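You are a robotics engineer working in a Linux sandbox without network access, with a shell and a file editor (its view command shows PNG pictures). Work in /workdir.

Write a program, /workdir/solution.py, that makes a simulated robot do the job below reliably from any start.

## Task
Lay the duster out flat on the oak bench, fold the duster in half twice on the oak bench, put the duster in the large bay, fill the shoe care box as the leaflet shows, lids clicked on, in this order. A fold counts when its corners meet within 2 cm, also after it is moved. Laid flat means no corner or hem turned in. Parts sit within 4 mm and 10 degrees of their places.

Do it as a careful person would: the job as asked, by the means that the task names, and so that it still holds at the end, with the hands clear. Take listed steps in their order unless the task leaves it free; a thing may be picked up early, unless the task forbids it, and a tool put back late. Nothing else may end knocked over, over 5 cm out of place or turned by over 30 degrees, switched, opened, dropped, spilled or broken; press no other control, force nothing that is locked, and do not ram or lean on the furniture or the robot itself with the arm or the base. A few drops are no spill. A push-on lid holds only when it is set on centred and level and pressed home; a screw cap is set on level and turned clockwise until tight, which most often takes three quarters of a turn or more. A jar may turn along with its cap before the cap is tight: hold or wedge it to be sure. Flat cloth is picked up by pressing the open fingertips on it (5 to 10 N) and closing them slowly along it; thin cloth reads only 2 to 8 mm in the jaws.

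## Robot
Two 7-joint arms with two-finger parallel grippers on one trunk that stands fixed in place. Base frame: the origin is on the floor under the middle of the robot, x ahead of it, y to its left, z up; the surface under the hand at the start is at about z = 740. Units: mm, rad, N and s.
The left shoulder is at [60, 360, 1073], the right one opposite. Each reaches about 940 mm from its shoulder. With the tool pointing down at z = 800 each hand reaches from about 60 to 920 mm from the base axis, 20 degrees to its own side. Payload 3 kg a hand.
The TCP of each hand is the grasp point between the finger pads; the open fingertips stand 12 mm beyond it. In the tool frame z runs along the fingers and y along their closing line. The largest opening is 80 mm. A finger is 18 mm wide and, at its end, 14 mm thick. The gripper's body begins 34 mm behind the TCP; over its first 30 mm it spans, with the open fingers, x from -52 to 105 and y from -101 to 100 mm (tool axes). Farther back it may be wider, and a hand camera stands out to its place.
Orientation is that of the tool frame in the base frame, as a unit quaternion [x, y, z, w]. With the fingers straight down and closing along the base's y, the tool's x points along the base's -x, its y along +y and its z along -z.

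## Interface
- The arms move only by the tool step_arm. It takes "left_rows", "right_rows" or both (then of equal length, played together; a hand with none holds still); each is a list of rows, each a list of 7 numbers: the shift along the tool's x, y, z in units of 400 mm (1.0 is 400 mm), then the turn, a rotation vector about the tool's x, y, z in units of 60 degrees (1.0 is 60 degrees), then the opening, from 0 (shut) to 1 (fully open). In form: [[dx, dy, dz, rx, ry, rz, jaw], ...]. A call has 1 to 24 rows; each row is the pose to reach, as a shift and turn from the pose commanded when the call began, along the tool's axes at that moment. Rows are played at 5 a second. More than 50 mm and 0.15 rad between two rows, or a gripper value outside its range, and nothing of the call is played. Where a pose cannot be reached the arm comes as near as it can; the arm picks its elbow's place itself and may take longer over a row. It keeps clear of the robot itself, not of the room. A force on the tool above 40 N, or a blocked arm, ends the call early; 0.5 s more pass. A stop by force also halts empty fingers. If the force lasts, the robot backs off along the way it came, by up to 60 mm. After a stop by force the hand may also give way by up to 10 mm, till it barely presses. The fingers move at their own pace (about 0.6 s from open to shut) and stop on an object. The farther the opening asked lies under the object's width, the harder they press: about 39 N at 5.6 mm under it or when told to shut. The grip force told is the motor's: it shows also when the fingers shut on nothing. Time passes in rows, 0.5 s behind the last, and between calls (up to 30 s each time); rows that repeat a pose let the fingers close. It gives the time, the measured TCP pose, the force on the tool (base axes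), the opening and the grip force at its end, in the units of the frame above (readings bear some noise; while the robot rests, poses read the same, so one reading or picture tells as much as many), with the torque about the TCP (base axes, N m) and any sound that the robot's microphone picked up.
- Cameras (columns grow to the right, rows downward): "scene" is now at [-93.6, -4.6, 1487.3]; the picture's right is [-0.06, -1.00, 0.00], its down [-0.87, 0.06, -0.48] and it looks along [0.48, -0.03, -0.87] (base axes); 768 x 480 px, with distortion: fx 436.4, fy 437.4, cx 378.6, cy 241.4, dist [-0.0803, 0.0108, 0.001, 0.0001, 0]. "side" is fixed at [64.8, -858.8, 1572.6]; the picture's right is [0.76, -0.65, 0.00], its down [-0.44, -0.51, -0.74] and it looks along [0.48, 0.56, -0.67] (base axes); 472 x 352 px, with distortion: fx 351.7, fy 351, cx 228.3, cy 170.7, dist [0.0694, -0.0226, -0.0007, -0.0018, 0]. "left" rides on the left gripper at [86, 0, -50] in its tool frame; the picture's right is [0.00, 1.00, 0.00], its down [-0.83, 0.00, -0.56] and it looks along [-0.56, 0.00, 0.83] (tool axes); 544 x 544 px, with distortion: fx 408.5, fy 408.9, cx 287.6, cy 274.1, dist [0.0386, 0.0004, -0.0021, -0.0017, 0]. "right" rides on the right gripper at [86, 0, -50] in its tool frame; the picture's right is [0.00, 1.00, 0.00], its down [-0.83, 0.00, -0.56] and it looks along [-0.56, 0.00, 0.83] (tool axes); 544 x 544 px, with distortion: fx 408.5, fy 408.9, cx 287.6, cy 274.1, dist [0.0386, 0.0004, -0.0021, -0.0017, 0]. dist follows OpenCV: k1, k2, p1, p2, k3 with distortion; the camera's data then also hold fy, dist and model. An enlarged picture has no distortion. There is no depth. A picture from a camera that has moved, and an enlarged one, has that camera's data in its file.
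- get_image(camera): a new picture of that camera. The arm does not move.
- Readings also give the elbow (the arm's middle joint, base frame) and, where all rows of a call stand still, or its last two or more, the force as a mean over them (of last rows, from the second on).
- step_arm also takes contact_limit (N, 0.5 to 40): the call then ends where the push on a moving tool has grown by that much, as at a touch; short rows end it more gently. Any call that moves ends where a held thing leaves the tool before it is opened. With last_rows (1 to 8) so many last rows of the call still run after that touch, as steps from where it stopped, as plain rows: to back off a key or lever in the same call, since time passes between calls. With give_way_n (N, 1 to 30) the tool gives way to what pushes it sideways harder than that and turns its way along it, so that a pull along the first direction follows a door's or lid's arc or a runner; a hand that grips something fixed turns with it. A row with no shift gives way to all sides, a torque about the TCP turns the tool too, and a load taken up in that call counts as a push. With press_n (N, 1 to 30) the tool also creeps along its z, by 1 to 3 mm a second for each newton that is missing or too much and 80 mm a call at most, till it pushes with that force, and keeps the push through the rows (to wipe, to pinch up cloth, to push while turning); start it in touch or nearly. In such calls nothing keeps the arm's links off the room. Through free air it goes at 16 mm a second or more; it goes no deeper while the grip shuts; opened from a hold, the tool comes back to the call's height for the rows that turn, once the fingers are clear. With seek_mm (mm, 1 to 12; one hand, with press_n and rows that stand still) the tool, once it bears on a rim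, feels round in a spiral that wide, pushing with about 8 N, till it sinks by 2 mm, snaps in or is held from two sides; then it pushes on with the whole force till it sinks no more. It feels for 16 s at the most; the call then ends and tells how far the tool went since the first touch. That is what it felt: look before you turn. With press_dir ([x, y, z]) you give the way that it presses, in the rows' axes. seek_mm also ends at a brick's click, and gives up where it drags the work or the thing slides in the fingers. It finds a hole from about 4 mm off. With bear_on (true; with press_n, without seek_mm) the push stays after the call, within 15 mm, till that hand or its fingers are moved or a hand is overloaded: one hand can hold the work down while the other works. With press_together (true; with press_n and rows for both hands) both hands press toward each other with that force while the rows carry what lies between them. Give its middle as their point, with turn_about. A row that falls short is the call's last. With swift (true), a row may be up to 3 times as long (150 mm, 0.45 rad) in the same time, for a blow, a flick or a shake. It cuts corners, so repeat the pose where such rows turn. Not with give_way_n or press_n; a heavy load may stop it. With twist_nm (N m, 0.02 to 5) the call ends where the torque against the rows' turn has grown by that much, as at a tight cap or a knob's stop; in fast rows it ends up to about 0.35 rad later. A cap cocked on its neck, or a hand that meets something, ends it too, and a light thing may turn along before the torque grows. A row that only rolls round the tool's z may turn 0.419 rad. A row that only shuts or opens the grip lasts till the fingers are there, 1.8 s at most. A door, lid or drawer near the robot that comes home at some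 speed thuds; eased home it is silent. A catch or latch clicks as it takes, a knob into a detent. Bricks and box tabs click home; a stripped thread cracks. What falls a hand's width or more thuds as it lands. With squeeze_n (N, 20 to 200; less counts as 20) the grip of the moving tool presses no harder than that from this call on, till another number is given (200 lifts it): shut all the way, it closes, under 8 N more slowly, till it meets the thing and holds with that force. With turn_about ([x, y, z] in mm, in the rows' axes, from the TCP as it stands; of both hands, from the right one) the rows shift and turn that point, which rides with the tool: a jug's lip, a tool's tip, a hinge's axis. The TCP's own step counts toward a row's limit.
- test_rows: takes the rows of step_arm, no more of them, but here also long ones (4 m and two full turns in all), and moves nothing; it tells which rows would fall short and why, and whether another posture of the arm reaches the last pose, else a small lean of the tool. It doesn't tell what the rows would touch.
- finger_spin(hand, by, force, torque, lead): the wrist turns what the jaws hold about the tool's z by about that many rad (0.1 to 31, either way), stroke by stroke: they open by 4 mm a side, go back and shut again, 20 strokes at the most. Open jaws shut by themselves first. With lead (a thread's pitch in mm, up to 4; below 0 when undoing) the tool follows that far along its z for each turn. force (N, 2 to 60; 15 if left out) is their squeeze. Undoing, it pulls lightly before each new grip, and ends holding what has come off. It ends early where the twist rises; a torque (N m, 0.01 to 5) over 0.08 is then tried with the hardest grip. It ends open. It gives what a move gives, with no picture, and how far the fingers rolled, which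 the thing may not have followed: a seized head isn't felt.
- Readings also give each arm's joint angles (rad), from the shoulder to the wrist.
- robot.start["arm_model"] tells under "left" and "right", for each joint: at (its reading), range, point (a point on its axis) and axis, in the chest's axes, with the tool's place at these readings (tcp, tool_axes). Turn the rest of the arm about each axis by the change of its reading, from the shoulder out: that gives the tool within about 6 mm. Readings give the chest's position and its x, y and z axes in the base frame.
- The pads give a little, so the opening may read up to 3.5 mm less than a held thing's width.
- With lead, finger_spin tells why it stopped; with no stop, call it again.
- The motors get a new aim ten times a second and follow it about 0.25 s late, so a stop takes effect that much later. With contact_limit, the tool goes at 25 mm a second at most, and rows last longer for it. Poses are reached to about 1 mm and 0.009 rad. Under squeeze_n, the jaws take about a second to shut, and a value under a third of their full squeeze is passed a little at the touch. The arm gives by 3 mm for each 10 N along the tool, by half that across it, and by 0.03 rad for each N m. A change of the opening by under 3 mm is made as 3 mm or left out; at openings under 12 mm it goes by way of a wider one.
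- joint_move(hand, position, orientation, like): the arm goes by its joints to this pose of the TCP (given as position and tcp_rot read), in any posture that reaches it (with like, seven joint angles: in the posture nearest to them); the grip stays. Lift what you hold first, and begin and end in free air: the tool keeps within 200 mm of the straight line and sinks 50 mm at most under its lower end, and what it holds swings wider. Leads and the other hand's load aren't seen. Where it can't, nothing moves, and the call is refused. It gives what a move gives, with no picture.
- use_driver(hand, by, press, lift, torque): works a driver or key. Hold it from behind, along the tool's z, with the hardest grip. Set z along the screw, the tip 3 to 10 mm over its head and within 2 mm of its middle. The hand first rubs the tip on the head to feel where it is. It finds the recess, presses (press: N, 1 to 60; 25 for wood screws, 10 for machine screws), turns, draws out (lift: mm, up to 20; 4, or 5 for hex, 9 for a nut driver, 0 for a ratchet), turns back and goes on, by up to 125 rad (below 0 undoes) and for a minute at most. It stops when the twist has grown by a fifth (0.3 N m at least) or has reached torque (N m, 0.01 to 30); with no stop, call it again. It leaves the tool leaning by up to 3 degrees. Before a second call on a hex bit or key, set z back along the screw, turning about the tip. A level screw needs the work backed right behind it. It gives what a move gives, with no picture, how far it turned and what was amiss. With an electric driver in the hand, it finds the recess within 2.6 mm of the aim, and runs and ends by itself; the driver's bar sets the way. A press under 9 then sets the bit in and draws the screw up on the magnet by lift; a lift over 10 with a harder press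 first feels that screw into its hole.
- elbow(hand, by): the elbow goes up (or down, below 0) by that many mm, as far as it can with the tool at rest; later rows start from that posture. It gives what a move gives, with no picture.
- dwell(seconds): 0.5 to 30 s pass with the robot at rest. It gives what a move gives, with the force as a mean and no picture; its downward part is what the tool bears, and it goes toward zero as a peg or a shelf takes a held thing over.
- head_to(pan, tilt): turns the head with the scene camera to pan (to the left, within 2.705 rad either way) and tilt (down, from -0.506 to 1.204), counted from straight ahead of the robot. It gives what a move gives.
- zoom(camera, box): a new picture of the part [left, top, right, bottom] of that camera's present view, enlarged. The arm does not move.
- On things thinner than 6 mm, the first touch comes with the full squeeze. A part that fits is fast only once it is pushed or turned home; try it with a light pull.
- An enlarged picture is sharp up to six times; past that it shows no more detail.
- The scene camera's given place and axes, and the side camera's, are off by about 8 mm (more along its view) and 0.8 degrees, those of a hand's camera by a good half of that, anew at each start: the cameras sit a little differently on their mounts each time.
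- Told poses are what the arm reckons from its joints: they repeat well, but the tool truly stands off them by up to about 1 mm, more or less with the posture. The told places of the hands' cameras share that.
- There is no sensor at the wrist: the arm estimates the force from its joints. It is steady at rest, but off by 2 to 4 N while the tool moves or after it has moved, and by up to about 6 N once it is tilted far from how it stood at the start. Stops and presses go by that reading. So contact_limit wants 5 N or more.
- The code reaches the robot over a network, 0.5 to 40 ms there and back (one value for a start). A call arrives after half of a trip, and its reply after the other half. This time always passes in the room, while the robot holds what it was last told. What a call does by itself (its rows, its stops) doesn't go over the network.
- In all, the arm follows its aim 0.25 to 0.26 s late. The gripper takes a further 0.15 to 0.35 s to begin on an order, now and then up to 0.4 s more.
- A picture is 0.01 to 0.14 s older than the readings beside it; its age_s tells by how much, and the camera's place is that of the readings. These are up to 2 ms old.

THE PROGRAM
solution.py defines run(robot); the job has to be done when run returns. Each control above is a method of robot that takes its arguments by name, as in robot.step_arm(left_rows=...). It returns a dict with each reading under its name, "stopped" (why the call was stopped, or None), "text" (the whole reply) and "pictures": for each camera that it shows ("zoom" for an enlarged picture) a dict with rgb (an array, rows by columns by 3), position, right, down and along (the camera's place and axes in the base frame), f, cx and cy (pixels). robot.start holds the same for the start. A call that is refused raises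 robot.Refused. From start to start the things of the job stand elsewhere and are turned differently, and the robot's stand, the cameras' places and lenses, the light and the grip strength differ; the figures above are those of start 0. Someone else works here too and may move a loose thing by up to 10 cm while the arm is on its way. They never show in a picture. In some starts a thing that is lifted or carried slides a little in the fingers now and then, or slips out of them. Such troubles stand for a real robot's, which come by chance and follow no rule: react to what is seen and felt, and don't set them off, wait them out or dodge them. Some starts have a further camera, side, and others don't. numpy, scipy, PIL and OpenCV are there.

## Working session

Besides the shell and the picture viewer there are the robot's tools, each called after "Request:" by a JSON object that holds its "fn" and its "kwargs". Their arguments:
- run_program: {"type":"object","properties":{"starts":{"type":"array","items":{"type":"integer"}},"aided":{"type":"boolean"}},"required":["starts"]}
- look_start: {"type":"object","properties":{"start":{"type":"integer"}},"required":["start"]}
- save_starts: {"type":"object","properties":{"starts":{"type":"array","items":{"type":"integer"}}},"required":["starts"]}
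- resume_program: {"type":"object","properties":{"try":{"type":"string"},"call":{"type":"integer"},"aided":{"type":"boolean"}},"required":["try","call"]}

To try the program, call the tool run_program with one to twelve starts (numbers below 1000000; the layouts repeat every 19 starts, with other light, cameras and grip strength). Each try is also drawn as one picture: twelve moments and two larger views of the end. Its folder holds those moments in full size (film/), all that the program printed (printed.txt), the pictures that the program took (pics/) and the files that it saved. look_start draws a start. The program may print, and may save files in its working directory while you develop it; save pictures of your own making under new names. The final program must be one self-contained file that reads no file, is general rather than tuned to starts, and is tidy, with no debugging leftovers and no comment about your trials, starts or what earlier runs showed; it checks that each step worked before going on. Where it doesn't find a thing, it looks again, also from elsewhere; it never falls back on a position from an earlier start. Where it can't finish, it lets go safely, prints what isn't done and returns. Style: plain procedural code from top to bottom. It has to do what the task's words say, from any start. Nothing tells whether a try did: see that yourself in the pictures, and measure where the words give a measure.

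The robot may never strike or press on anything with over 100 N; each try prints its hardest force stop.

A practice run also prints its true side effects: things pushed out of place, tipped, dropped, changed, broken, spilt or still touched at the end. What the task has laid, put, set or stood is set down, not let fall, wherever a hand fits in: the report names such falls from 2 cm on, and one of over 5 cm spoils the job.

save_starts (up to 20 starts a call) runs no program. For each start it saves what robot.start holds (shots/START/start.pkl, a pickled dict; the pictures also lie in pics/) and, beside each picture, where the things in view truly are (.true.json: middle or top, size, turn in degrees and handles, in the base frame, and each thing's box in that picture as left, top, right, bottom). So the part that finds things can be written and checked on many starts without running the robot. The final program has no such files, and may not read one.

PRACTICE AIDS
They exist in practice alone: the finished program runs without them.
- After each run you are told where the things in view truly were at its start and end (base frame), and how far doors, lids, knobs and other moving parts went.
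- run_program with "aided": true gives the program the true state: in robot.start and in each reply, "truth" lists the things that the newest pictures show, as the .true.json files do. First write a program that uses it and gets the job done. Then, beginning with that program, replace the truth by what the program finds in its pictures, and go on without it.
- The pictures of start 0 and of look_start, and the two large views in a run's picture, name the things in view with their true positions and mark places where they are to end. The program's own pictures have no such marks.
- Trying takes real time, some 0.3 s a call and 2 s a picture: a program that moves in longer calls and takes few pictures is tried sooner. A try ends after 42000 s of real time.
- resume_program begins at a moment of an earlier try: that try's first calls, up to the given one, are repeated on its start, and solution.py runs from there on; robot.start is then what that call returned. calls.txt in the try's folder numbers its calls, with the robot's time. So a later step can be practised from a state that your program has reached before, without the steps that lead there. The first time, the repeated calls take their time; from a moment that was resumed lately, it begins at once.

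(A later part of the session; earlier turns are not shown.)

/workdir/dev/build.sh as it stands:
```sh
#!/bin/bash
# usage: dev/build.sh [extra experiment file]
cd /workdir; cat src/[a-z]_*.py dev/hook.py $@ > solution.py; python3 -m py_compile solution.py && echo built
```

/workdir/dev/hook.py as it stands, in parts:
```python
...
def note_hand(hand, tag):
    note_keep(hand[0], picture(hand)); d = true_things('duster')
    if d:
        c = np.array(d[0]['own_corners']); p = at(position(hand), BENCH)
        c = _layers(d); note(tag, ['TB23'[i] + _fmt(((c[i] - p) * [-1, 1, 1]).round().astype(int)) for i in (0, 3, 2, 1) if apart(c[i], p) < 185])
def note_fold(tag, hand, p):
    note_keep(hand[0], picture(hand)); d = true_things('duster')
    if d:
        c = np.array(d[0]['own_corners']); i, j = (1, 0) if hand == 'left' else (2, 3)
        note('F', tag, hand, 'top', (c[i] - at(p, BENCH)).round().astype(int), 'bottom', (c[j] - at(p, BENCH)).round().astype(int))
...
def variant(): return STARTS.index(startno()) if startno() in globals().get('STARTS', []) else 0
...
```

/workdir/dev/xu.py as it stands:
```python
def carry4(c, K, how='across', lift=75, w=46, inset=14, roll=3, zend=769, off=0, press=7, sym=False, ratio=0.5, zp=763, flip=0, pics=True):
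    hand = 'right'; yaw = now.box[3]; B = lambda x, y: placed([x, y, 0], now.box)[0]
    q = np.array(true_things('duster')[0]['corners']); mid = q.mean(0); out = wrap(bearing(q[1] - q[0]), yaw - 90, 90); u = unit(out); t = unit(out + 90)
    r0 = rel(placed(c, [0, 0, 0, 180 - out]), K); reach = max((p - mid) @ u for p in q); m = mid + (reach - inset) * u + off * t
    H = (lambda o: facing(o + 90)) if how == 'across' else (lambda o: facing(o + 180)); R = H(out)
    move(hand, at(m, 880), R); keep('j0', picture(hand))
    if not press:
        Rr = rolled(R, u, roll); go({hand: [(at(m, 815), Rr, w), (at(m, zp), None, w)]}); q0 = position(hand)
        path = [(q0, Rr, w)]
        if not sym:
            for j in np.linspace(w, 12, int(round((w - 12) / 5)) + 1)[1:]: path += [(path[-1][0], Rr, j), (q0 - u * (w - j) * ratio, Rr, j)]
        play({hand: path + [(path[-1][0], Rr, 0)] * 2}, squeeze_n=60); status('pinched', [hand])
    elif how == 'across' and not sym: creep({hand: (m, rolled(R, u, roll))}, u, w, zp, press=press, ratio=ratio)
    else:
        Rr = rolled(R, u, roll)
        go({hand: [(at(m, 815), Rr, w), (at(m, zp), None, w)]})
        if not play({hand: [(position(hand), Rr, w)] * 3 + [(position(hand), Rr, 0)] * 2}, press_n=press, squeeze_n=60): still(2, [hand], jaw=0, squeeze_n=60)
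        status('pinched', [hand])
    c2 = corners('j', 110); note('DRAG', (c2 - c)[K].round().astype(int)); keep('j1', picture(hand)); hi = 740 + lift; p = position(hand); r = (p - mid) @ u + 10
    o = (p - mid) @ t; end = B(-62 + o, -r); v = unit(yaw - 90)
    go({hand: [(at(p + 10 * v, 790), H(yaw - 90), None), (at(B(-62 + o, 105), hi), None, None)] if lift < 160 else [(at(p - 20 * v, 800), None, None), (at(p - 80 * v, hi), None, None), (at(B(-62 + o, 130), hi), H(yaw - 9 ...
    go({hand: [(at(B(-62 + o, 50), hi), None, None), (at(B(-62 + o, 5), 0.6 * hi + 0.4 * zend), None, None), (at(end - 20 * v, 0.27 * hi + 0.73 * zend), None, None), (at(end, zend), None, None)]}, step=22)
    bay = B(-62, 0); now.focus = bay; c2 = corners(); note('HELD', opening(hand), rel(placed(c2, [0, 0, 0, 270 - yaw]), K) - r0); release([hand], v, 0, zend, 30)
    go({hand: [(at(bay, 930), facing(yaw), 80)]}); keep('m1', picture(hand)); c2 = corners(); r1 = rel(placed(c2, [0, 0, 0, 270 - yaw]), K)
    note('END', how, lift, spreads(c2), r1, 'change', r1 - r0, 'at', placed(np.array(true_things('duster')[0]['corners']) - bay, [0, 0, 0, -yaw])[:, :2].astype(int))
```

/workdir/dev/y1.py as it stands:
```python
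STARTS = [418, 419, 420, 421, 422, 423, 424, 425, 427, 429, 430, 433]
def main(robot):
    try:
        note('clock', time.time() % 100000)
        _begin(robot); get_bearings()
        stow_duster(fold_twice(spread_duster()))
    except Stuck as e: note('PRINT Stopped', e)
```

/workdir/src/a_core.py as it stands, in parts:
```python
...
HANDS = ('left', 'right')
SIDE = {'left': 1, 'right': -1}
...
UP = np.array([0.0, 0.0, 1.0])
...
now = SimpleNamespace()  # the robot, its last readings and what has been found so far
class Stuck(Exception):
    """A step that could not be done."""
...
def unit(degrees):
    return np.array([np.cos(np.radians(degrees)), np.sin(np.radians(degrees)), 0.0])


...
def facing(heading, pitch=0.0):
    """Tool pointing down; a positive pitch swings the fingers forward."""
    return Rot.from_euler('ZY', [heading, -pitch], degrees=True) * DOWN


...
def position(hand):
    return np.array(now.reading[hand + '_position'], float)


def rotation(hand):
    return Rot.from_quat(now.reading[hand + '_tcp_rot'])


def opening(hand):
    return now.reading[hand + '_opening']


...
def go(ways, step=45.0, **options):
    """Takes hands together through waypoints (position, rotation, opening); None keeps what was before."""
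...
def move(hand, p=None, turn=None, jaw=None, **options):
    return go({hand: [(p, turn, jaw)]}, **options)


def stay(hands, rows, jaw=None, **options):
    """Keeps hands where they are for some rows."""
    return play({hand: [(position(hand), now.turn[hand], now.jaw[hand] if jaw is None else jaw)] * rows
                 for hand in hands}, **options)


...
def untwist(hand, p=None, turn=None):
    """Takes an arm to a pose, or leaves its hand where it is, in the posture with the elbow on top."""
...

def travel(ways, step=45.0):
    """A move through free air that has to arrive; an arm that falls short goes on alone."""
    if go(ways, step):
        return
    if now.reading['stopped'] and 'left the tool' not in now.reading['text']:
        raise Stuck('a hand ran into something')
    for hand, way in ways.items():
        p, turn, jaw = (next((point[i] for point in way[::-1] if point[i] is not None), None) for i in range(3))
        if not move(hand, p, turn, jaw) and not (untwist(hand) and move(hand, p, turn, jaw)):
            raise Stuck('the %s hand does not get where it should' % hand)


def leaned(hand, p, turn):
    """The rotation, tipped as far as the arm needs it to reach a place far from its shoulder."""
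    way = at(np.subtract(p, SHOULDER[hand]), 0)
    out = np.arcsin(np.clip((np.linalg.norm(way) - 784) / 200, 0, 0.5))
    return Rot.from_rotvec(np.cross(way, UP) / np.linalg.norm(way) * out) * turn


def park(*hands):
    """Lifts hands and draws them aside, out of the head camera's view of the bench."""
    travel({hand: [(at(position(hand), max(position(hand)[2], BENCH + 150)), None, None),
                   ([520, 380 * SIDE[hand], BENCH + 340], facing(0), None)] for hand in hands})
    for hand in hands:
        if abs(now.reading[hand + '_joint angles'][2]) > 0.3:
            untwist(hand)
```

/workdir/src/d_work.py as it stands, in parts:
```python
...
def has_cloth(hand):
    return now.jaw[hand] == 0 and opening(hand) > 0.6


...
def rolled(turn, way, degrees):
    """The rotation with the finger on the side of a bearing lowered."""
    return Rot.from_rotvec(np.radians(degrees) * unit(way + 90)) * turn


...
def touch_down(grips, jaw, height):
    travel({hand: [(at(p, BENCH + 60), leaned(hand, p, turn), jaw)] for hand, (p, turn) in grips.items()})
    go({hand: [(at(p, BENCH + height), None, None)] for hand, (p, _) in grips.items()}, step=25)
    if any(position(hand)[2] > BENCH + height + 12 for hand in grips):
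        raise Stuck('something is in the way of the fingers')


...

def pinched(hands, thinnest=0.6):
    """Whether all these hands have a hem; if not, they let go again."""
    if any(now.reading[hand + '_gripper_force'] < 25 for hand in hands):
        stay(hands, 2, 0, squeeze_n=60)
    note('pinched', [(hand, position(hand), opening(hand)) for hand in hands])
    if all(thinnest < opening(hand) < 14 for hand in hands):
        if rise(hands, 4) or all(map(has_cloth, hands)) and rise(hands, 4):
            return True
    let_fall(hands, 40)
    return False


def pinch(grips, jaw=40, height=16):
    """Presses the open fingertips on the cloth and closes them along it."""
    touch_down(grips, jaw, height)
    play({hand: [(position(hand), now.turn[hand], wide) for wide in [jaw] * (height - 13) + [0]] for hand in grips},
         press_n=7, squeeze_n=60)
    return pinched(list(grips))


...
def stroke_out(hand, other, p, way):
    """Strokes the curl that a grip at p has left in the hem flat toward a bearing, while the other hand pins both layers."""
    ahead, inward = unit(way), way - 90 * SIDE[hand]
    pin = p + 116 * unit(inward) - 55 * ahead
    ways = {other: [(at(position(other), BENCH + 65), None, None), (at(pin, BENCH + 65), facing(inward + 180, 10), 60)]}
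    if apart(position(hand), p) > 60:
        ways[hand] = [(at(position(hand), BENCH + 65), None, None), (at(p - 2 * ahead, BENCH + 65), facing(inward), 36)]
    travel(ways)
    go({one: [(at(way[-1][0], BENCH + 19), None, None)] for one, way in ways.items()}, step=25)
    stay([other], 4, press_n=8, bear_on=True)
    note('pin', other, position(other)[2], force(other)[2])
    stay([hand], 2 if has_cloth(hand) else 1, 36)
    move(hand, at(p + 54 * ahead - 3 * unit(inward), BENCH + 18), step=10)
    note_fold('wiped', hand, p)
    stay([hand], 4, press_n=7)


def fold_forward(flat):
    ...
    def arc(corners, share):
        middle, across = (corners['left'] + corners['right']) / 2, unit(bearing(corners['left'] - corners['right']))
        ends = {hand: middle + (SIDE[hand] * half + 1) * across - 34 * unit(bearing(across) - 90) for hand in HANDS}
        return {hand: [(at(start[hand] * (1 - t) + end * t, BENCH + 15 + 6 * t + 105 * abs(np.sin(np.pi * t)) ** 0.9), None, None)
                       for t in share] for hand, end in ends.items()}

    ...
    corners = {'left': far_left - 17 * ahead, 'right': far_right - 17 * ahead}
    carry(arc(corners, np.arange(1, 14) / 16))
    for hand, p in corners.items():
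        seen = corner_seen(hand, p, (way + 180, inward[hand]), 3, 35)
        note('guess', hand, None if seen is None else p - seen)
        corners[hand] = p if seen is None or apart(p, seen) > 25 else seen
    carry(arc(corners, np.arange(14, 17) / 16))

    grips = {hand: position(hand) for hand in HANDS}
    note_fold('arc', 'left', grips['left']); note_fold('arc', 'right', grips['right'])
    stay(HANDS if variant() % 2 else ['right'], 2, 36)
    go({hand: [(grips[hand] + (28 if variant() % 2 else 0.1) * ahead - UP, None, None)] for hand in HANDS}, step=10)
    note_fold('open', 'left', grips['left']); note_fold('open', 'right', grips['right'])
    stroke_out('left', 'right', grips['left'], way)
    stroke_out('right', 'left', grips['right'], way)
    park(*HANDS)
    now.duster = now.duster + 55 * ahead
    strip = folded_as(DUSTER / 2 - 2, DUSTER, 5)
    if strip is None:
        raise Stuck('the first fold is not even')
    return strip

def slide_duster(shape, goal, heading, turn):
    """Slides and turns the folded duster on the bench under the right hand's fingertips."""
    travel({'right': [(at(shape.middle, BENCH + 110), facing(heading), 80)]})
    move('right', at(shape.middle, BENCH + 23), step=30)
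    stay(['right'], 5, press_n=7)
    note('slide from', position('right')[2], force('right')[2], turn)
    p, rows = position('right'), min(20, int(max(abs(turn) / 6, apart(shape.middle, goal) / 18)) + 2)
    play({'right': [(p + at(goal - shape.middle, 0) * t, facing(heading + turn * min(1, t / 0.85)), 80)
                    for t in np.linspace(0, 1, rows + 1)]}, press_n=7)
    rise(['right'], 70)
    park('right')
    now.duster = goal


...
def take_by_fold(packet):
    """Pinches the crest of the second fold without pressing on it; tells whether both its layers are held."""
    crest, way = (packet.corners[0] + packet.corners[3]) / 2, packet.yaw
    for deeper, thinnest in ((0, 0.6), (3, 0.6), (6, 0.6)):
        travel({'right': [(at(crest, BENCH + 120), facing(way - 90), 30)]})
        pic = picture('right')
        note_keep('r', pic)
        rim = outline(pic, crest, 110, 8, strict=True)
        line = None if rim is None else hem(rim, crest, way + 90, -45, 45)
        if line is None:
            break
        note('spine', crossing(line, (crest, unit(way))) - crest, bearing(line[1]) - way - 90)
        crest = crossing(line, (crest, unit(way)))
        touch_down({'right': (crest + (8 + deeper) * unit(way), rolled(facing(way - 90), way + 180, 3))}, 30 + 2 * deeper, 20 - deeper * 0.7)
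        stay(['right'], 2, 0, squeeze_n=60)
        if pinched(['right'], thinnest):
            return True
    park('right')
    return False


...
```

View /workdir/tmp/m.png

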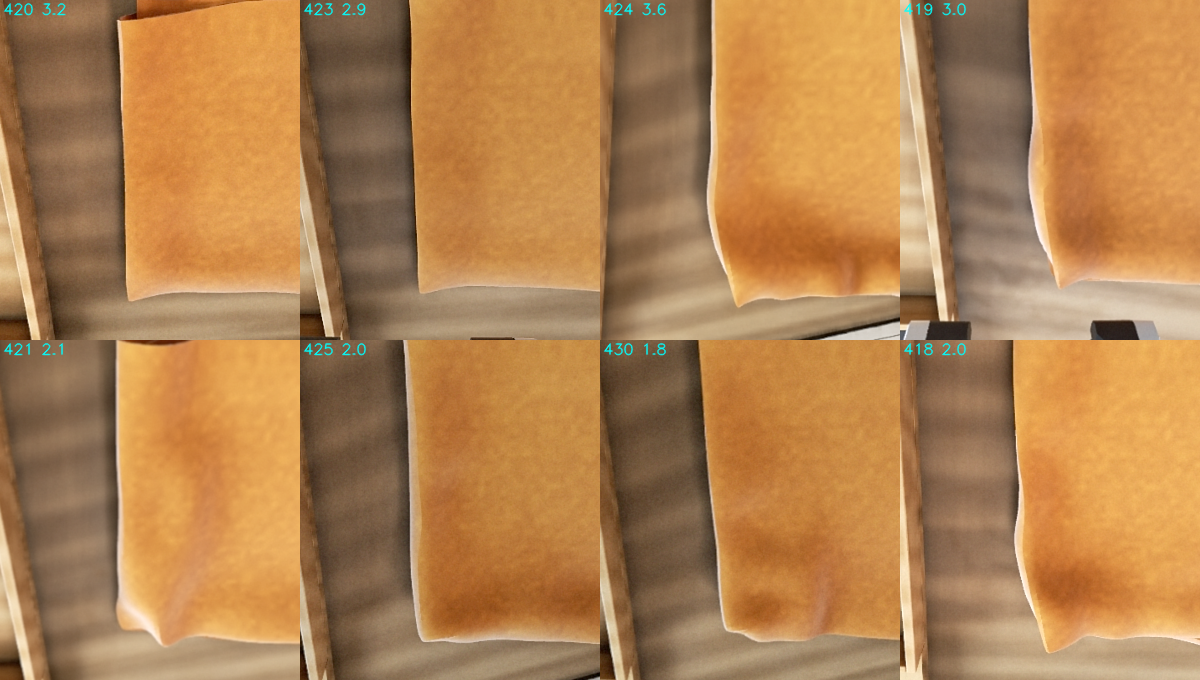

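```bash
cd /workdir; python3 - <<'E'
s = open('src/d_work.py').read()
s = s.replace("(SIDE[hand] * half + 1) * across - 34 *", "(SIDE[hand] * half - 1) * across - 28 *")
s = s.replace("pin = p + 116 * unit(inward)", "pin = p + 152 * unit(inward)")
old = s[s.index("    grips = {hand: position(hand) for hand in HANDS}\n"):s.index("    stroke_out('left', 'right'")]
new = '''    grips = {hand: position(hand) for hand in HANDS}
    note_fold('arc', 'left', grips['left']); note_fold('arc', 'right', grips['right'])
    stay(HANDS, 2, 36)
    go({hand: [(grips[hand] + 28 * ahead - UP, None, None)] for hand in HANDS}, step=10)
'''
s = s.replace(old, new)
s = s.replace("    stay([hand], 2 if has_cloth(hand) else 1, 36)\n", "").replace("    note_fold('wiped', hand, p)\n", "")
old = s[s.index("        touch_down({'right': (crest + (8 + deeper)"):s.index("    park('right')\n    return False")]
new = '''        wide = (29, 46)[variant() % 2]
        if pinch({'right': (crest + (wide / 2 - 7.5 + deeper) * unit(way), rolled(facing(way - 90), way + 180, 2))}, wide + 2 * deeper, 18, 5):
            note_hand('right', 'crest')
            return True
'''
s = s.replace(old, new).replace("for deeper, thinnest in ((0, 0.6), (3, 0.6), (6, 0.6)):", "for deeper in (0, 2, 4):")
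s = s.replace("def pinch(grips, jaw=40, height=16):", "def pinch(grips, jaw=40, height=16, press=7):").replace("         press_n=7, squeeze_n=60)\n    return pinched", "         press_n=press, squeeze_n=60)\n    return pinched")
s = s.replace("def pinched(hands, thinnest=0.6):", "def pinched(hands):").replace("thinnest < opening(hand) < 14", "0.6 < opening(hand) < 14")
open('src/d_work.py', 'w').write(s)
s = open('src/a_core.py').read()
old = s[s.index("    for hand, way in ways.items():\n        p, turn, jaw = (next("):s.index("def leaned(")]
new = '''    for hand, way in ways.items():
        p, turn, jaw = (next((point[i] for point in way[::-1] if point[i] is not None), None) for i in range(3))
        p, turn = position(hand) if p is None else p, now.turn[hand] if turn is None else turn
        if not arrives(hand, p, turn, jaw) and not (untwist(hand) and arrives(hand, p, turn, jaw)):
            raise Stuck('the %s hand does not get where it should' % hand)


'''
s = s.replace(old, new)
s = s.replace('''def travel(ways, step=45.0):''', '''def arrives(hand, p, turn, jaw):
    """Moves a hand and tells whether it has got to the pose, or nearly."""
    return move(hand, p, turn, jaw) or np.linalg.norm(position(hand) - p) < 15 and (rotation(hand).inv() * turn).magnitude() < 0.05


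def travel(ways, step=45.0):''')
open('src/a_core.py', 'w').write(s)
E
sed -i 's/^STARTS = .*/STARTS = [437, 438, 439, 440, 441, 442, 443, 444, 446, 448, 449, 452]/' dev/y1.py; dev/build.sh dev/y1.py;  N=3 P=0.0 timeout 500 python3 dev/stub.py 049_start133 437 2>&1 | tail -5
```

```text
built
437 ok 150.6 117
107|141 crest [3[0,126,17],2[102,117,6]]
109|142 place 118 score 0.36 moved [-0.50,0.06,0.00,-0.12] true-est [0.07,1.4]
117|151 END real 21.8
```

Request:
{"fn": "run_program", "kwargs": {"starts": [437,438,439,440,441,442,443,444,446,448,449,452], "aided": true}}

```text
start 437: the program ran to its end; ended at 205 s after 144 calls; force stops 1, the hardest at 40 N; side effects: none; picture: runs/066_start437/film.png
truly, at the start (base frame, mm): duster middle [439.0, -38.0, 758.0], its own corners [[504.0, -127.0, 757.0], [449.0, -74.0, 741.0], [364.0, -21.0, 741.0], [402.0, -136.0, 746.0]], 27% lying open; oak bench top [645.0, -62.0, 740.0], turned -90.0 degrees; large bay top [488.0, -406.0, 748.0], turned -96.0 degrees; shoe care box middle [550.0, -412.0, 758.0], turned -96.0 degrees; polish tin middle [471.0, 247.0, 755.0], turned -94.0 degrees; polish tin middle [482.0, 397.0, 755.0], turned -94.0 degrees; polish tin middle [476.0, 322.0, 755.0], turned -94.0 degrees; polish dauber middle [692.0, 326.0, 790.0], turned -94.0 degrees; polish dauber middle [697.0, 386.0, 790.0], turned -94.0 degrees; shining brush middle [631.0, 270.0, 763.0], turned -94.0 degrees; polish lid middle [561.0, 316.0, 750.0], turned -94.0 degrees; polish lid middle [555.0, 241.0, 750.0], turned -94.0 degrees; polish lid middle [567.0, 390.0, 750.0], turned -94.0 degrees; polish tray middle [576.0, 315.0, 756.0], turned -94.0 degrees; shoe care leaflet middle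 [775.0, -62.0, 873.0], turned -90.0 degrees
truly, at the end (base frame, mm): duster middle [493.0, -404.0, 751.0], its own corners [[434.0, -321.0, 749.0], [431.0, -337.0, 749.0], [425.0, -338.0, 756.0], [436.0, -320.0, 751.0]], 28% lying open; oak bench top [645.0, -62.0, 740.0], turned -90.0 degrees; large bay top [488.0, -406.0, 748.0], turned -96.0 degrees; shoe care box middle [550.0, -412.0, 758.0], turned -96.0 degrees; polish tin middle [471.0, 247.0, 755.0], turned -94.0 degrees; polish tin middle [482.0, 397.0, 755.0], turned -94.0 degrees; polish tin middle [476.0, 322.0, 755.0], turned -94.0 degrees; polish dauber middle [692.0, 326.0, 790.0], turned -94.0 degrees; polish dauber middle [697.0, 386.0, 790.0], turned -94.0 degrees; shining brush middle [631.0, 270.0, 763.0], turned -94.0 degrees; polish lid middle [561.0, 316.0, 750.0], turned -94.0 degrees; polish lid middle [555.0, 241.0, 750.0], turned -94.0 degrees; polish lid middle [567.0, 390.0, 750.0], turned -94.0 degrees; polish tray middle [576.0, 315.0, 756.0], turned -94.0 degrees; yellow t-shirt middle [742.0, 549.0, 772.0], its own corners (two of the hem, then the upper outer ends) [[821.0, 553.0, 741.0], [749.0, 545.0, 741.0], [693.0, 648.0, 741.0], [796.0, 472.0, 741.0]], the middle of its top edge [658.0, 572.0, 745.0], 20% lying open

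start 438: the program ran to its end; ended at 216 s after 147 calls; force stops 0; side effects: none; picture: runs/066_start438/film.png
truly, at the start (base frame, mm): duster middle [539.0, -138.0, 758.0], its own corners [[604.0, -227.0, 757.0], [549.0, -174.0, 741.0], [464.0, -121.0, 741.0], [502.0, -236.0, 746.0]], 27% lying open; oak bench top [745.0, -162.0, 740.0], turned -90.0 degrees; large bay top [546.0, -499.0, 748.0], turned -82.0 degrees; shoe care box middle [608.0, -490.0, 758.0], turned -82.0 degrees; polish tin middle [563.0, 116.0, 755.0], turned -91.0 degrees; polish tin middle [564.0, 266.0, 755.0], turned -91.0 degrees; polish tin middle [564.0, 191.0, 755.0], turned -91.0 degrees; polish dauber middle [779.0, 209.0, 790.0], turned -91.0 degrees; polish dauber middle [779.0, 269.0, 790.0], turned -91.0 degrees; shining brush middle [721.0, 149.0, 763.0], turned -91.0 degrees; polish lid middle [649.0, 190.0, 750.0], turned -91.0 degrees; polish lid middle [648.0, 115.0, 750.0], turned -91.0 degrees; polish lid middle [649.0, 265.0, 750.0], turned -91.0 degrees; polish tray middle [664.0, 190.0, 756.0], turned -91.0 degrees
truly, at the end (base frame, mm): duster middle [546.0, -513.0, 751.0], its own corners [[466.0, -456.0, 751.0], [466.0, -456.0, 749.0], [463.0, -462.0, 753.0], [466.0, -455.0, 753.0]], 26% lying open; oak bench top [745.0, -162.0, 740.0], turned -90.0 degrees; large bay top [546.0, -499.0, 748.0], turned -82.0 degrees; shoe care box middle [608.0, -490.0, 758.0], turned -82.0 degrees; polish tin middle [563.0, 116.0, 755.0], turned -91.0 degrees; polish tin middle [564.0, 266.0, 755.0], turned -91.0 degrees; polish tin middle [564.0, 191.0, 755.0], turned -91.0 degrees; polish dauber middle [779.0, 209.0, 790.0], turned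 -91.0 degrees; polish dauber middle [779.0, 269.0, 790.0], turned -91.0 degrees; shining brush middle [721.0, 149.0, 763.0], turned -91.0 degrees; polish lid middle [649.0, 190.0, 750.0], turned -91.0 degrees; polish lid middle [648.0, 115.0, 750.0], turned -91.0 degrees; polish lid middle [649.0, 265.0, 750.0], turned -91.0 degrees; polish tray middle [664.0, 190.0, 756.0], turned -91.0 degrees

start 439: the program ran to its end; ended at 215 s after 141 calls; force stops 0; side effects: none; picture: runs/066_start439/film.png
truly, at the start (base frame, mm): duster middle [539.0, 62.0, 758.0], its own corners [[604.0, -27.0, 757.0], [549.0, 26.0, 741.0], [464.0, 79.0, 741.0], [502.0, -36.0, 746.0]], 27% lying open; oak bench top [745.0, 38.0, 740.0], turned -90.0 degrees; large bay top [617.0, -260.0, 748.0], turned -98.0 degrees; shoe care box middle [679.0, -268.0, 758.0], turned -98.0 degrees; polish tin middle [560.0, 293.0, 755.0], turned -90.0 degrees; polish tin middle [560.0, 443.0, 755.0], turned -90.0 degrees; polish tin middle [560.0, 368.0, 755.0], turned -90.0 degrees; polish dauber middle [775.0, 388.0, 790.0], turned -90.0 degrees; polish dauber middle [775.0, 448.0, 790.0], turned -90.0 degrees; shining brush middle [718.0, 328.0, 763.0], turned -90.0 degrees; polish lid middle [645.0, 368.0, 750.0], turned -90.0 degrees; polish lid middle [645.0, 293.0, 750.0], turned -90.0 degrees; polish lid middle [645.0, 443.0, 750.0], turned -90.0 degrees; polish tray middle [660.0, 368.0, 756.0], turned -90.0 degrees; shoe care leaflet middle [875.0, 38.0, 873.0], turned -90.0 degrees
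truly, at the end (base frame, mm): duster middle [612.0, -259.0, 754.0], its own corners [[559.0, -170.0, 753.0], [553.0, -182.0, 749.0], [537.0, -202.0, 749.0], [554.0, -185.0, 753.0]], 27% lying open; oak bench top [745.0, 38.0, 740.0], turned -90.0 degrees; large bay top [617.0, -260.0, 748.0], turned -98.0 degrees; shoe care box middle [679.0, -268.0, 758.0], turned -98.0 degrees; polish tin middle [560.0, 293.0, 755.0], turned -90.0 degrees; polish tin middle [560.0, 443.0, 755.0], turned -90.0 degrees; polish tin middle [560.0, 368.0, 755.0], turned -90.0 degrees; polish dauber middle [775.0, 388.0, 790.0], turned -90.0 degrees; polish dauber middle [775.0, 448.0, 790.0], turned -90.0 degrees; shining brush middle [718.0, 328.0, 763.0], turned -90.0 degrees; polish lid middle [645.0, 368.0, 750.0], turned -90.0 degrees; polish lid middle [645.0, 293.0, 750.0], turned -90.0 degrees; polish lid middle [645.0, 443.0, 750.0], turned -90.0 degrees; polish tray middle [660.0, 368.0, 756.0], turned -90.0 degrees

start 440: the program ran to its end; ended at 104 s after 80 calls; force stops 0; side effects: none; picture: runs/066_start440/film.png
truly, at the start (base frame, mm): duster middle [539.0, -38.0, 758.0], its own corners [[604.0, -127.0, 757.0], [549.0, -74.0, 741.0], [464.0, -21.0, 741.0], [502.0, -136.0, 746.0]], 27% lying open; oak bench top [745.0, -62.0, 740.0], turned -90.0 degrees; large bay top [568.0, -354.0, 748.0], turned -105.0 degrees; shoe care box middle [629.0, -371.0, 758.0], turned -105.0 degrees; polish tin middle [574.0, 218.0, 755.0], turned -91.0 degrees; polish tin middle [576.0, 368.0, 755.0], turned -91.0 degrees; polish tin middle [575.0, 293.0, 755.0], turned -91.0 degrees; polish dauber middle [791.0, 310.0, 790.0], turned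 -91.0 degrees; polish dauber middle [791.0, 370.0, 790.0], turned -91.0 degrees; shining brush middle [733.0, 251.0, 763.0], turned -91.0 degrees; polish lid middle [660.0, 292.0, 750.0], turned -91.0 degrees; polish lid middle [659.0, 217.0, 750.0], turned -91.0 degrees; polish lid middle [661.0, 367.0, 750.0], turned -91.0 degrees; polish tray middle [675.0, 291.0, 756.0], turned -91.0 degrees
truly, at the end (base frame, mm): duster middle [539.0, -38.0, 758.0], its own corners [[604.0, -127.0, 757.0], [549.0, -74.0, 741.0], [464.0, -21.0, 741.0], [502.0, -136.0, 746.0]], 27% lying open; oak bench top [745.0, -62.0, 740.0], turned -90.0 degrees; large bay top [568.0, -354.0, 748.0], turned -105.0 degrees; shoe care box middle [629.0, -371.0, 758.0], turned -105.0 degrees; polish tin middle [574.0, 218.0, 755.0], turned -91.0 degrees; polish tin middle [576.0, 368.0, 755.0], turned -91.0 degrees; polish tin middle [575.0, 293.0, 755.0], turned -91.0 degrees; polish dauber middle [791.0, 310.0, 790.0], turned -91.0 degrees; polish dauber middle [791.0, 370.0, 790.0], turned -91.0 degrees; shining brush middle [733.0, 251.0, 763.0], turned -91.0 degrees; polish lid middle [660.0, 292.0, 750.0], turned -91.0 degrees; polish lid middle [659.0, 217.0, 750.0], turned -91.0 degrees; polish lid middle [661.0, 367.0, 750.0], turned -91.0 degrees; polish tray middle [675.0, 291.0, 756.0], turned -91.0 degrees

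start 441: the program ran to its end; ended at 339 s after 218 calls; force stops 0; side effects: none; picture: runs/066_start441/film.png
truly, at the start (base frame, mm): duster middle [489.0, 12.0, 758.0], its own corners [[554.0, -77.0, 757.0], [499.0, -24.0, 741.0], [414.0, 29.0, 741.0], [452.0, -86.0, 746.0]], 27% lying open; oak bench top [695.0, -12.0, 740.0], turned -90.0 degrees; large bay top [536.0, -343.0, 748.0], turned -97.0 degrees; shoe care box middle [598.0, -350.0, 758.0], turned -97.0 degrees; polish tin middle [510.0, 244.0, 755.0], turned -90.0 degrees; polish tin middle [510.0, 394.0, 755.0], turned -90.0 degrees; polish tin middle [510.0, 319.0, 755.0], turned -90.0 degrees; polish dauber middle [725.0, 338.0, 790.0], turned -90.0 degrees; polish dauber middle [725.0, 398.0, 790.0], turned -90.0 degrees; shining brush middle [668.0, 278.0, 763.0], turned -90.0 degrees; polish lid middle [595.0, 318.0, 750.0], turned -90.0 degrees; polish lid middle [595.0, 243.0, 750.0], turned -90.0 degrees; polish lid middle [595.0, 393.0, 750.0], turned -90.0 degrees; polish tray middle [610.0, 318.0, 756.0], turned -90.0 degrees; shoe care leaflet middle [825.0, -12.0, 873.0], turned -90.0 degrees
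truly, at the end (base frame, mm): duster middle [538.0, -343.0, 760.0], its own corners [[486.0, -278.0, 798.0], [482.0, -272.0, 775.0], [489.0, -258.0, 767.0], [487.0, -274.0, 761.0]], 25% lying open; oak bench top [695.0, -12.0, 740.0], turned -90.0 degrees; large bay top [586.0, -366.0, 748.0], turned -97.0 degrees; shoe care box middle [648.0, -374.0, 758.0], turned -97.0 degrees; polish tin middle [510.0, 244.0, 755.0], turned -90.0 degrees; polish tin middle [510.0, 394.0, 755.0], turned -90.0 degrees; polish tin middle [510.0, 319.0, 755.0], turned -90.0 degrees; polish dauber middle [725.0, 338.0, 790.0], turned -90.0 degrees; polish dauber middle [725.0, 398.0, 790.0], turned -90.0 degrees; shining brush middle [668.0, 278.0, 763.0], turned -90.0 degrees; polish lid middle [595.0, 318.0, 750.0], turned -90.0 degrees; polish lid middle [595.0, 243.0, 750.0], turned -90.0 degrees; polish lid middle [595.0, 393.0, 750.0], turned -90.0 degrees; polish tray middle [610.0, 318.0, 756.0], turned -90.0 degrees

start 442: the program ran to its end; ended at 213 s after 142 calls; force stops 0; side effects: none; picture: runs/066_start442/film.png
truly, at the start (base frame, mm): duster middle [489.0, 62.0, 758.0], its own corners [[554.0, -27.0, 757.0], [499.0, 26.0, 741.0], [414.0, 79.0, 741.0], [452.0, -36.0, 746.0]], 27% lying open; oak bench top [695.0, 38.0, 740.0], turned -90.0 degrees; large bay top [540.0, -303.0, 748.0], turned -97.0 degrees; shoe care box middle [602.0, -311.0, 758.0], turned -97.0 degrees; polish tin middle [507.0, 316.0, 755.0], turned -95.0 degrees; polish tin middle [520.0, 466.0, 755.0], turned -95.0 degrees; polish tin middle [513.0, 391.0, 755.0], turned -95.0 degrees; polish dauber middle [729.0, 392.0, 790.0], turned -95.0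 degrees; polish dauber middle [734.0, 452.0, 790.0], turned -95.0 degrees; shining brush middle [667.0, 338.0, 763.0], turned -95.0 degrees; polish lid middle [598.0, 384.0, 750.0], turned -95.0 degrees; polish lid middle [591.0, 309.0, 750.0], turned -95.0 degrees; polish lid middle [605.0, 458.0, 750.0], turned -95.0 degrees; polish tray middle [613.0, 382.0, 756.0], turned -95.0 degrees; shoe care leaflet middle [825.0, 38.0, 873.0], turned -90.0 degrees
truly, at the end (base frame, mm): duster middle [546.0, -299.0, 752.0], its own corners [[495.0, -209.0, 749.0], [484.0, -227.0, 749.0], [487.0, -224.0, 755.0], [500.0, -209.0, 751.0]], 27% lying open; oak bench top [695.0, 38.0, 740.0], turned -90.0 degrees; large bay top [540.0, -303.0, 748.0], turned -97.0 degrees; shoe care box middle [602.0, -311.0, 758.0], turned -97.0 degrees; polish tin middle [507.0, 316.0, 755.0], turned -95.0 degrees; polish tin middle [520.0, 466.0, 755.0], turned -95.0 degrees; polish tin middle [513.0, 391.0, 755.0], turned -95.0 degrees; polish dauber middle [729.0, 392.0, 790.0], turned -95.0 degrees; polish dauber middle [734.0, 452.0, 790.0], turned -95.0 degrees; shining brush middle [667.0, 338.0, 763.0], turned -95.0 degrees; polish lid middle [598.0, 384.0, 750.0], turned -95.0 degrees; polish lid middle [591.0, 309.0, 750.0], turned -95.0 degrees; polish lid middle [605.0, 458.0, 750.0], turned -95.0 degrees; polish tray middle [613.0, 382.0, 756.0], turned -95.0 degrees

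start 443: the program ran to its end; ended at 211 s after 138 calls; force stops 0; side effects: none; picture: runs/066_start443/film.png
truly, at the start (base frame, mm): duster middle [439.0, 12.0, 758.0], its own corners [[504.0, -77.0, 757.0], [449.0, -24.0, 741.0], [364.0, 29.0, 741.0], [402.0, -86.0, 746.0]], 27% lying open; oak bench top [645.0, -12.0, 740.0], turned -90.0 degrees; large bay top [481.0, -314.0, 748.0], turned -121.0 degrees; shoe care box middle [535.0, -346.0, 758.0], turned -121.0 degrees; polish tin middle [474.0, 269.0, 755.0], turned -90.0 degrees; polish tin middle [473.0, 419.0, 755.0], turned -90.0 degrees; polish tin middle [473.0, 344.0, 755.0], turned -90.0 degrees; polish dauber middle [688.0, 366.0, 790.0], turned -90.0 degrees; polish dauber middle [688.0, 426.0, 790.0], turned -90.0 degrees; shining brush middle [632.0, 305.0, 763.0], turned -90.0 degrees; polish lid middle [558.0, 344.0, 750.0], turned -90.0 degrees; polish lid middle [559.0, 269.0, 750.0], turned -90.0 degrees; polish lid middle [558.0, 419.0, 750.0], turned -90.0 degrees; polish tray middle [573.0, 345.0, 756.0], turned -90.0 degrees; shoe care leaflet middle [775.0, -12.0, 873.0], turned -90.0 degrees
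truly, at the end (base frame, mm): duster middle [480.0, -321.0, 752.0], its own corners [[455.0, -226.0, 751.0], [454.0, -228.0, 749.0], [457.0, -228.0, 753.0], [461.0, -226.0, 752.0]], 27% lying open; oak bench top [645.0, -12.0, 740.0], turned -90.0 degrees; large bay top [481.0, -314.0, 748.0], turned -121.0 degrees; shoe care box middle [535.0, -346.0, 758.0], turned -121.0 degrees; polish tin middle [474.0, 269.0, 755.0], turned -90.0 degrees; polish tin middle [473.0, 419.0, 755.0], turned -90.0 degrees; polish tin middle [473.0, 344.0, 755.0], turned -90.0 degrees; polish dauber middle [688.0, 366.0, 790.0], turned -90.0 degrees; polish dauber middle [688.0, 426.0, 790.0], turned -90.0 degrees; shining brush middle [632.0, 305.0, 763.0], turned -90.0 degrees; polish lid middle [558.0, 344.0, 750.0], turned -90.0 degrees; polish lid middle [559.0, 269.0, 750.0], turned -90.0 degrees; polish lid middle [558.0, 419.0, 750.0], turned -90.0 degrees; polish tray middle [573.0, 345.0, 756.0], turned -90.0 degrees; yellow t-shirt middle [742.0, 599.0, 772.0], its own corners (two of the hem, then the upper outer ends) [[821.0, 603.0, 741.0], [749.0, 595.0, 741.0], [693.0, 698.0, 741.0], [796.0, 522.0, 741.0]], the middle of its top edge [658.0, 622.0, 745.0], 20% lying open

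start 444: the program ran to its end; ended at 215 s after 143 calls; force stops 0; side effects: none; picture: runs/066_start444/film.png
truly, at the start (base frame, mm): duster middle [439.0, -38.0, 758.0], its own corners [[504.0, -127.0, 757.0], [449.0, -74.0, 741.0], [364.0, -21.0, 741.0], [402.0, -136.0, 746.0]], 27% lying open; oak bench top [645.0, -62.0, 740.0], turned -90.0 degrees; large bay top [466.0, -317.0, 748.0], turned -117.0 degrees; shoe care box middle [522.0, -346.0, 758.0], turned -117.0 degrees; polish tin middle [493.0, 231.0, 755.0], turned -91.0 degrees; polish tin middle [494.0, 381.0, 755.0], turned -91.0 degrees; polish tin middle [493.0, 306.0, 755.0], turned -91.0 degrees; polish dauber middle [709.0, 323.0, 790.0], turned -91.0 degrees; polish dauber middle [709.0, 383.0, 790.0], turned -91.0 degrees; shining brush middle [651.0, 264.0, 763.0], turned -91.0 degrees; polish lid middle [578.0, 305.0, 750.0], turned -91.0 degrees; polish lid middle [578.0, 230.0, 750.0], turned -91.0 degrees; polish lid middle [579.0, 380.0, 750.0], turned -91.0 degrees; shoe care leaflet middle [781.0, -58.0, 873.0], turned -90.0 degrees; polish tray middle [593.0, 305.0, 756.0], turned -91.0 degrees
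truly, at the end (base frame, mm): duster middle [467.0, -319.0, 752.0], its own corners [[450.0, -219.0, 751.0], [440.0, -227.0, 749.0], [431.0, -237.0, 757.0], [451.0, -221.0, 753.0]], 27% lying open; oak bench top [645.0, -62.0, 740.0], turned -90.0 degrees; large bay top [466.0, -317.0, 748.0], turned -117.0 degrees; shoe care box middle [522.0, -346.0, 758.0], turned -117.0 degrees; polish tin middle [493.0, 231.0, 755.0], turned -91.0 degrees; polish tin middle [494.0, 381.0, 755.0], turned -91.0 degrees; polish tin middle [493.0, 306.0, 755.0], turned -91.0 degrees; polish dauber middle [709.0, 323.0, 790.0], turned -91.0 degrees; polish dauber middle [709.0, 383.0, 790.0], turned -91.0 degrees; shining brush middle [651.0, 264.0, 763.0], turned -91.0 degrees; polish lid middle [578.0, 305.0, 750.0], turned -91.0 degrees; polish lid middle [578.0, 230.0, 750.0], turned -91.0 degrees; polish lid middle [579.0, 380.0, 750.0], turned -91.0 degrees; polish tray middle [593.0, 305.0, 756.0], turned -91.0 degrees; yellow t-shirt middle [742.0, 549.0, 772.0], its own corners (two of the hem, then the upper outer ends) [[821.0, 553.0, 741.0], [749.0, 545.0, 741.0], [693.0, 647.0, 741.0], [797.0, 472.0, 741.0]], the middle of its top edge [658.0, 571.0, 745.0], 20% lying open

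start 446: the program ran to its end; ended at 215 s after 142 calls; force stops 0; side effects: none; picture: runs/066_start446/film.png
truly, at the start (base frame, mm): duster middle [489.0, 62.0, 758.0], its own corners [[554.0, -27.0, 757.0], [499.0, 26.0, 741.0], [414.0, 79.0, 741.0], [452.0, -36.0, 746.0]], 27% lying open; oak bench top [695.0, 38.0, 740.0], turned -90.0 degrees; large bay top [555.0, -264.0, 748.0], turned -121.0 degrees; shoe care box middle [609.0, -296.0, 758.0], turned -121.0 degrees; polish tin middle [538.0, 334.0, 755.0], turned -93.0 degrees; polish tin middle [546.0, 484.0, 755.0], turned -93.0 degrees; polish tin middle [542.0, 409.0, 755.0], turned -93.0 degrees; polish dauber middle [758.0, 418.0, 790.0], turned -93.0 degrees; polish dauber middle [761.0, 478.0, 790.0], turned -93.0 degrees; shining brush middle [698.0, 361.0, 763.0], turned -93.0 degrees; polish lid middle [627.0, 405.0, 750.0], turned -93.0 degrees; polish lid middle [623.0, 330.0, 750.0], turned -93.0 degrees; polish lid middle [631.0, 480.0, 750.0], turned -93.0 degrees; polish tray middle [642.0, 404.0, 756.0], turned -93.0 degrees; shoe care leaflet middle [835.0, 43.0, 873.0], turned -90.0 degrees
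truly, at the end (base frame, mm): duster middle [559.0, -260.0, 753.0], its own corners [[544.0, -159.0, 750.0], [542.0, -173.0, 749.0], [523.0, -171.0, 756.0], [540.0, -159.0, 749.0]], 27% lying open; oak bench top [695.0, 38.0, 740.0], turned -90.0 degrees; large bay top [555.0, -264.0, 748.0], turned -121.0 degrees; shoe care box middle [609.0, -296.0, 758.0], turned -121.0 degrees; polish tin middle [538.0, 334.0, 755.0], turned -93.0 degrees; polish tin middle [546.0, 484.0, 755.0], turned -93.0 degrees; polish tin middle [542.0, 409.0, 755.0], turned -93.0 degrees; polish dauber middle [758.0, 418.0, 790.0], turned -93.0 degrees; polish dauber middle [761.0, 478.0, 790.0], turned -93.0 degrees; shining brush middle [698.0, 361.0, 763.0], turned -93.0 degrees; polish lid middle [627.0, 405.0, 750.0], turned -93.0 degrees; polish lid middle [623.0, 330.0, 750.0], turned -93.0 degrees; polish lid middle [631.0, 480.0, 750.0], turned -93.0 degrees; polish tray middle [642.0, 404.0, 756.0], turned -93.0 degrees

start 448: the program ran to its end; ended at 86 s after 56 calls; force stops 0; side effects: none; picture: runs/066_start448/film.png
truly, at the start (base frame, mm): duster middle [439.0, -88.0, 758.0], its own corners [[504.0, -177.0, 757.0], [449.0, -124.0, 741.0], [364.0, -71.0, 741.0], [402.0, -186.0, 746.0]], 27% lying open; oak bench top [645.0, -112.0, 740.0], turned -90.0 degrees; large bay top [478.0, -354.0, 748.0], turned -117.0 degrees; shoe care box middle [534.0, -382.0, 758.0], turned -117.0 degrees; polish tin middle [478.0, 170.0, 755.0], turned -87.0 degrees; polish tin middle [470.0, 319.0, 755.0], turned -87.0 degrees; polish tin middle [474.0, 245.0, 755.0], turned -87.0 degrees; polish dauber middle [688.0, 276.0, 790.0], turned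 -87.0 degrees; polish dauber middle [685.0, 336.0, 790.0], turned -87.0 degrees; shining brush middle [634.0, 213.0, 763.0], turned -87.0 degrees; polish lid middle [559.0, 249.0, 750.0], turned -87.0 degrees; polish lid middle [563.0, 174.0, 750.0], turned -87.0 degrees; polish lid middle [555.0, 324.0, 750.0], turned -87.0 degrees; polish tray middle [574.0, 250.0, 756.0], turned -87.0 degrees; shoe care leaflet middle [775.0, -112.0, 873.0], turned -90.0 degrees
truly, at the end (base frame, mm): duster middle [433.0, -60.0, 741.0], its own corners [[579.0, 86.0, 741.0], [289.0, 83.0, 741.0], [288.0, -211.0, 747.0], [580.0, -199.0, 741.0]], 100% lying open; oak bench top [645.0, -112.0, 740.0], turned -90.0 degrees; large bay top [478.0, -354.0, 748.0], turned -117.0 degrees; shoe care box middle [534.0, -382.0, 758.0], turned -117.0 degrees; polish tin middle [478.0, 170.0, 755.0], turned -87.0 degrees; polish tin middle [470.0, 319.0, 755.0], turned -87.0 degrees; polish tin middle [474.0, 245.0, 755.0], turned -87.0 degrees; polish dauber middle [688.0, 276.0, 790.0], turned -87.0 degrees; polish dauber middle [685.0, 336.0, 790.0], turned -87.0 degrees; shining brush middle [634.0, 213.0, 763.0], turned -87.0 degrees; polish lid middle [559.0, 249.0, 750.0], turned -87.0 degrees; polish lid middle [563.0, 174.0, 750.0], turned -87.0 degrees; polish lid middle [555.0, 324.0, 750.0], turned -87.0 degrees; polish tray middle [574.0, 250.0, 756.0], turned -87.0 degrees; yellow t-shirt middle [742.0, 499.0, 772.0], its own corners (two of the hem, then the upper outer ends) [[821.0, 503.0, 741.0], [749.0, 495.0, 741.0], [693.0, 598.0, 741.0], [797.0, 422.0, 741.0]], the middle of its top edge [658.0, 522.0, 745.0], 20% lying open; shoe care leaflet middle [775.0, -112.0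, 873.0], turned -90.0 degrees

start 449: the program ran to its end; ended at 245 s after 167 calls; force stops 2, the hardest at 40 N; side effects: none; picture: runs/066_start449/film.png
truly, at the start (base frame, mm): duster middle [439.0, -138.0, 758.0], its own corners [[504.0, -227.0, 757.0], [449.0, -174.0, 741.0], [364.0, -121.0, 741.0], [402.0, -236.0, 746.0]], 27% lying open; oak bench top [645.0, -162.0, 740.0], turned -90.0 degrees; large bay top [458.0, -450.0, 748.0], turned -115.0 degrees; shoe care box middle [515.0, -475.0, 758.0], turned -115.0 degrees; polish tin middle [458.0, 122.0, 755.0], turned -94.0 degrees; polish tin middle [469.0, 272.0, 755.0], turned -94.0 degrees; polish tin middle [464.0, 197.0, 755.0], turned -94.0 degrees; polish dauber middle [680.0, 201.0, 790.0], turned -94.0 degrees; polish dauber middle [684.0, 261.0, 790.0], turned -94.0 degrees; shining brush middle [618.0, 145.0, 763.0], turned -94.0 degrees; polish lid middle [549.0, 190.0, 750.0], turned -94.0 degrees; polish lid middle [543.0, 116.0, 750.0], turned -94.0 degrees; polish lid middle [554.0, 265.0, 750.0], turned -94.0 degrees; polish tray middle [563.0, 189.0, 756.0], turned -94.0 degrees; shoe care leaflet middle [788.0, -174.0, 873.0], turned -92.0 degrees
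truly, at the end (base frame, mm): duster middle [456.0, -448.0, 752.0], its own corners [[435.0, -351.0, 751.0], [431.0, -361.0, 749.0], [414.0, -359.0, 753.0], [428.0, -351.0, 750.0]], 28% lying open; oak bench top [645.0, -162.0, 740.0], turned -90.0 degrees; large bay top [458.0, -450.0, 748.0], turned -115.0 degrees; shoe care box middle [515.0, -475.0, 758.0], turned -115.0 degrees; polish tin middle [458.0, 122.0, 755.0], turned -94.0 degrees; polish tin middle [469.0, 272.0, 755.0], turned -94.0 degrees; polish tin middle [464.0, 197.0, 755.0], turned -94.0 degrees; polish dauber middle [680.0, 201.0, 790.0], turned -94.0 degrees; polish dauber middle [684.0, 261.0, 790.0], turned -94.0 degrees; shining brush middle [618.0, 145.0, 763.0], turned -94.0 degrees; polish lid middle [549.0, 190.0, 750.0], turned -94.0 degrees; polish lid middle [543.0, 116.0, 750.0], turned -94.0 degrees; polish lid middle [554.0, 265.0, 750.0], turned -94.0 degrees; yellow t-shirt middle [742.0, 449.0, 772.0], its own corners (two of the hem, then the upper outer ends) [[821.0, 453.0, 741.0], [749.0, 445.0, 741.0], [693.0, 548.0, 741.0], [797.0, 372.0, 741.0]], the middle of its top edge [658.0, 472.0, 745.0], 20% lying open; polish tray middle [563.0, 189.0, 756.0], turned -94.0 degrees

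start 452: the program ran to its end; ended at 213 s after 140 calls; force stops 0; side effects: none; picture: runs/066_start452/film.png
truly, at the start (base frame, mm): duster middle [589.0, 12.0, 758.0], its own corners [[654.0, -77.0, 757.0], [599.0, -23.0, 741.0], [514.0, 29.0, 741.0], [552.0, -86.0, 746.0]], 27% lying open; oak bench top [795.0, -12.0, 740.0], turned -90.0 degrees; large bay top [605.0, -251.0, 748.0], turned -112.0 degrees; shoe care box middle [664.0, -274.0, 758.0], turned -112.0 degrees; polish tin middle [608.0, 295.0, 755.0], turned -98.0 degrees; polish tin middle [629.0, 443.0, 755.0], turned -98.0 degrees; polish tin middle [619.0, 369.0, 755.0], turned -98.0 degrees; polish dauber middle [835.0, 359.0, 790.0], turned -98.0 degrees; polish dauber middle [843.0, 418.0, 790.0], turned -98.0 degrees; shining brush middle [770.0, 307.0, 763.0], turned -98.0 degrees; polish lid middle [703.0, 357.0, 750.0], turned -98.0 degrees; polish lid middle [692.0, 283.0, 750.0], turned -98.0 degrees; polish lid middle [713.0, 431.0, 750.0], turned -98.0 degrees; polish tray middle [718.0, 355.0, 756.0], turned -98.0 degrees; shoe care leaflet middle [936.0, -15.0, 873.0], turned -90.0 degrees
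truly, at the end (base frame, mm): duster middle [607.0, -258.0, 752.0], its own corners [[572.0, -165.0, 752.0], [573.0, -165.0, 749.0], [560.0, -179.0, 757.0], [577.0, -165.0, 753.0]], 27% lying open; oak bench top [795.0, -12.0, 740.0], turned -90.0 degrees; large bay top [605.0, -251.0, 748.0], turned -112.0 degrees; shoe care box middle [664.0, -274.0, 758.0], turned -112.0 degrees; polish tin middle [608.0, 295.0, 755.0], turned -98.0 degrees; polish tin middle [629.0, 443.0, 755.0], turned -98.0 degrees; polish tin middle [619.0, 369.0, 755.0], turned -98.0 degrees; polish dauber middle [835.0, 359.0, 790.0], turned -98.0 degrees; polish dauber middle [843.0, 418.0, 790.0], turned -98.0 degrees; shining brush middle [770.0, 307.0, 763.0], turned -98.0 degrees; polish lid middle [703.0, 357.0, 750.0], turned -98.0 degrees; polish lid middle [692.0, 283.0, 750.0], turned -98.0 degrees; polish lid middle [713.0, 431.0, 750.0], turned -98.0 degrees; polish tray middle [718.0, 355.0, 756.0], turned -98.0 degrees
```

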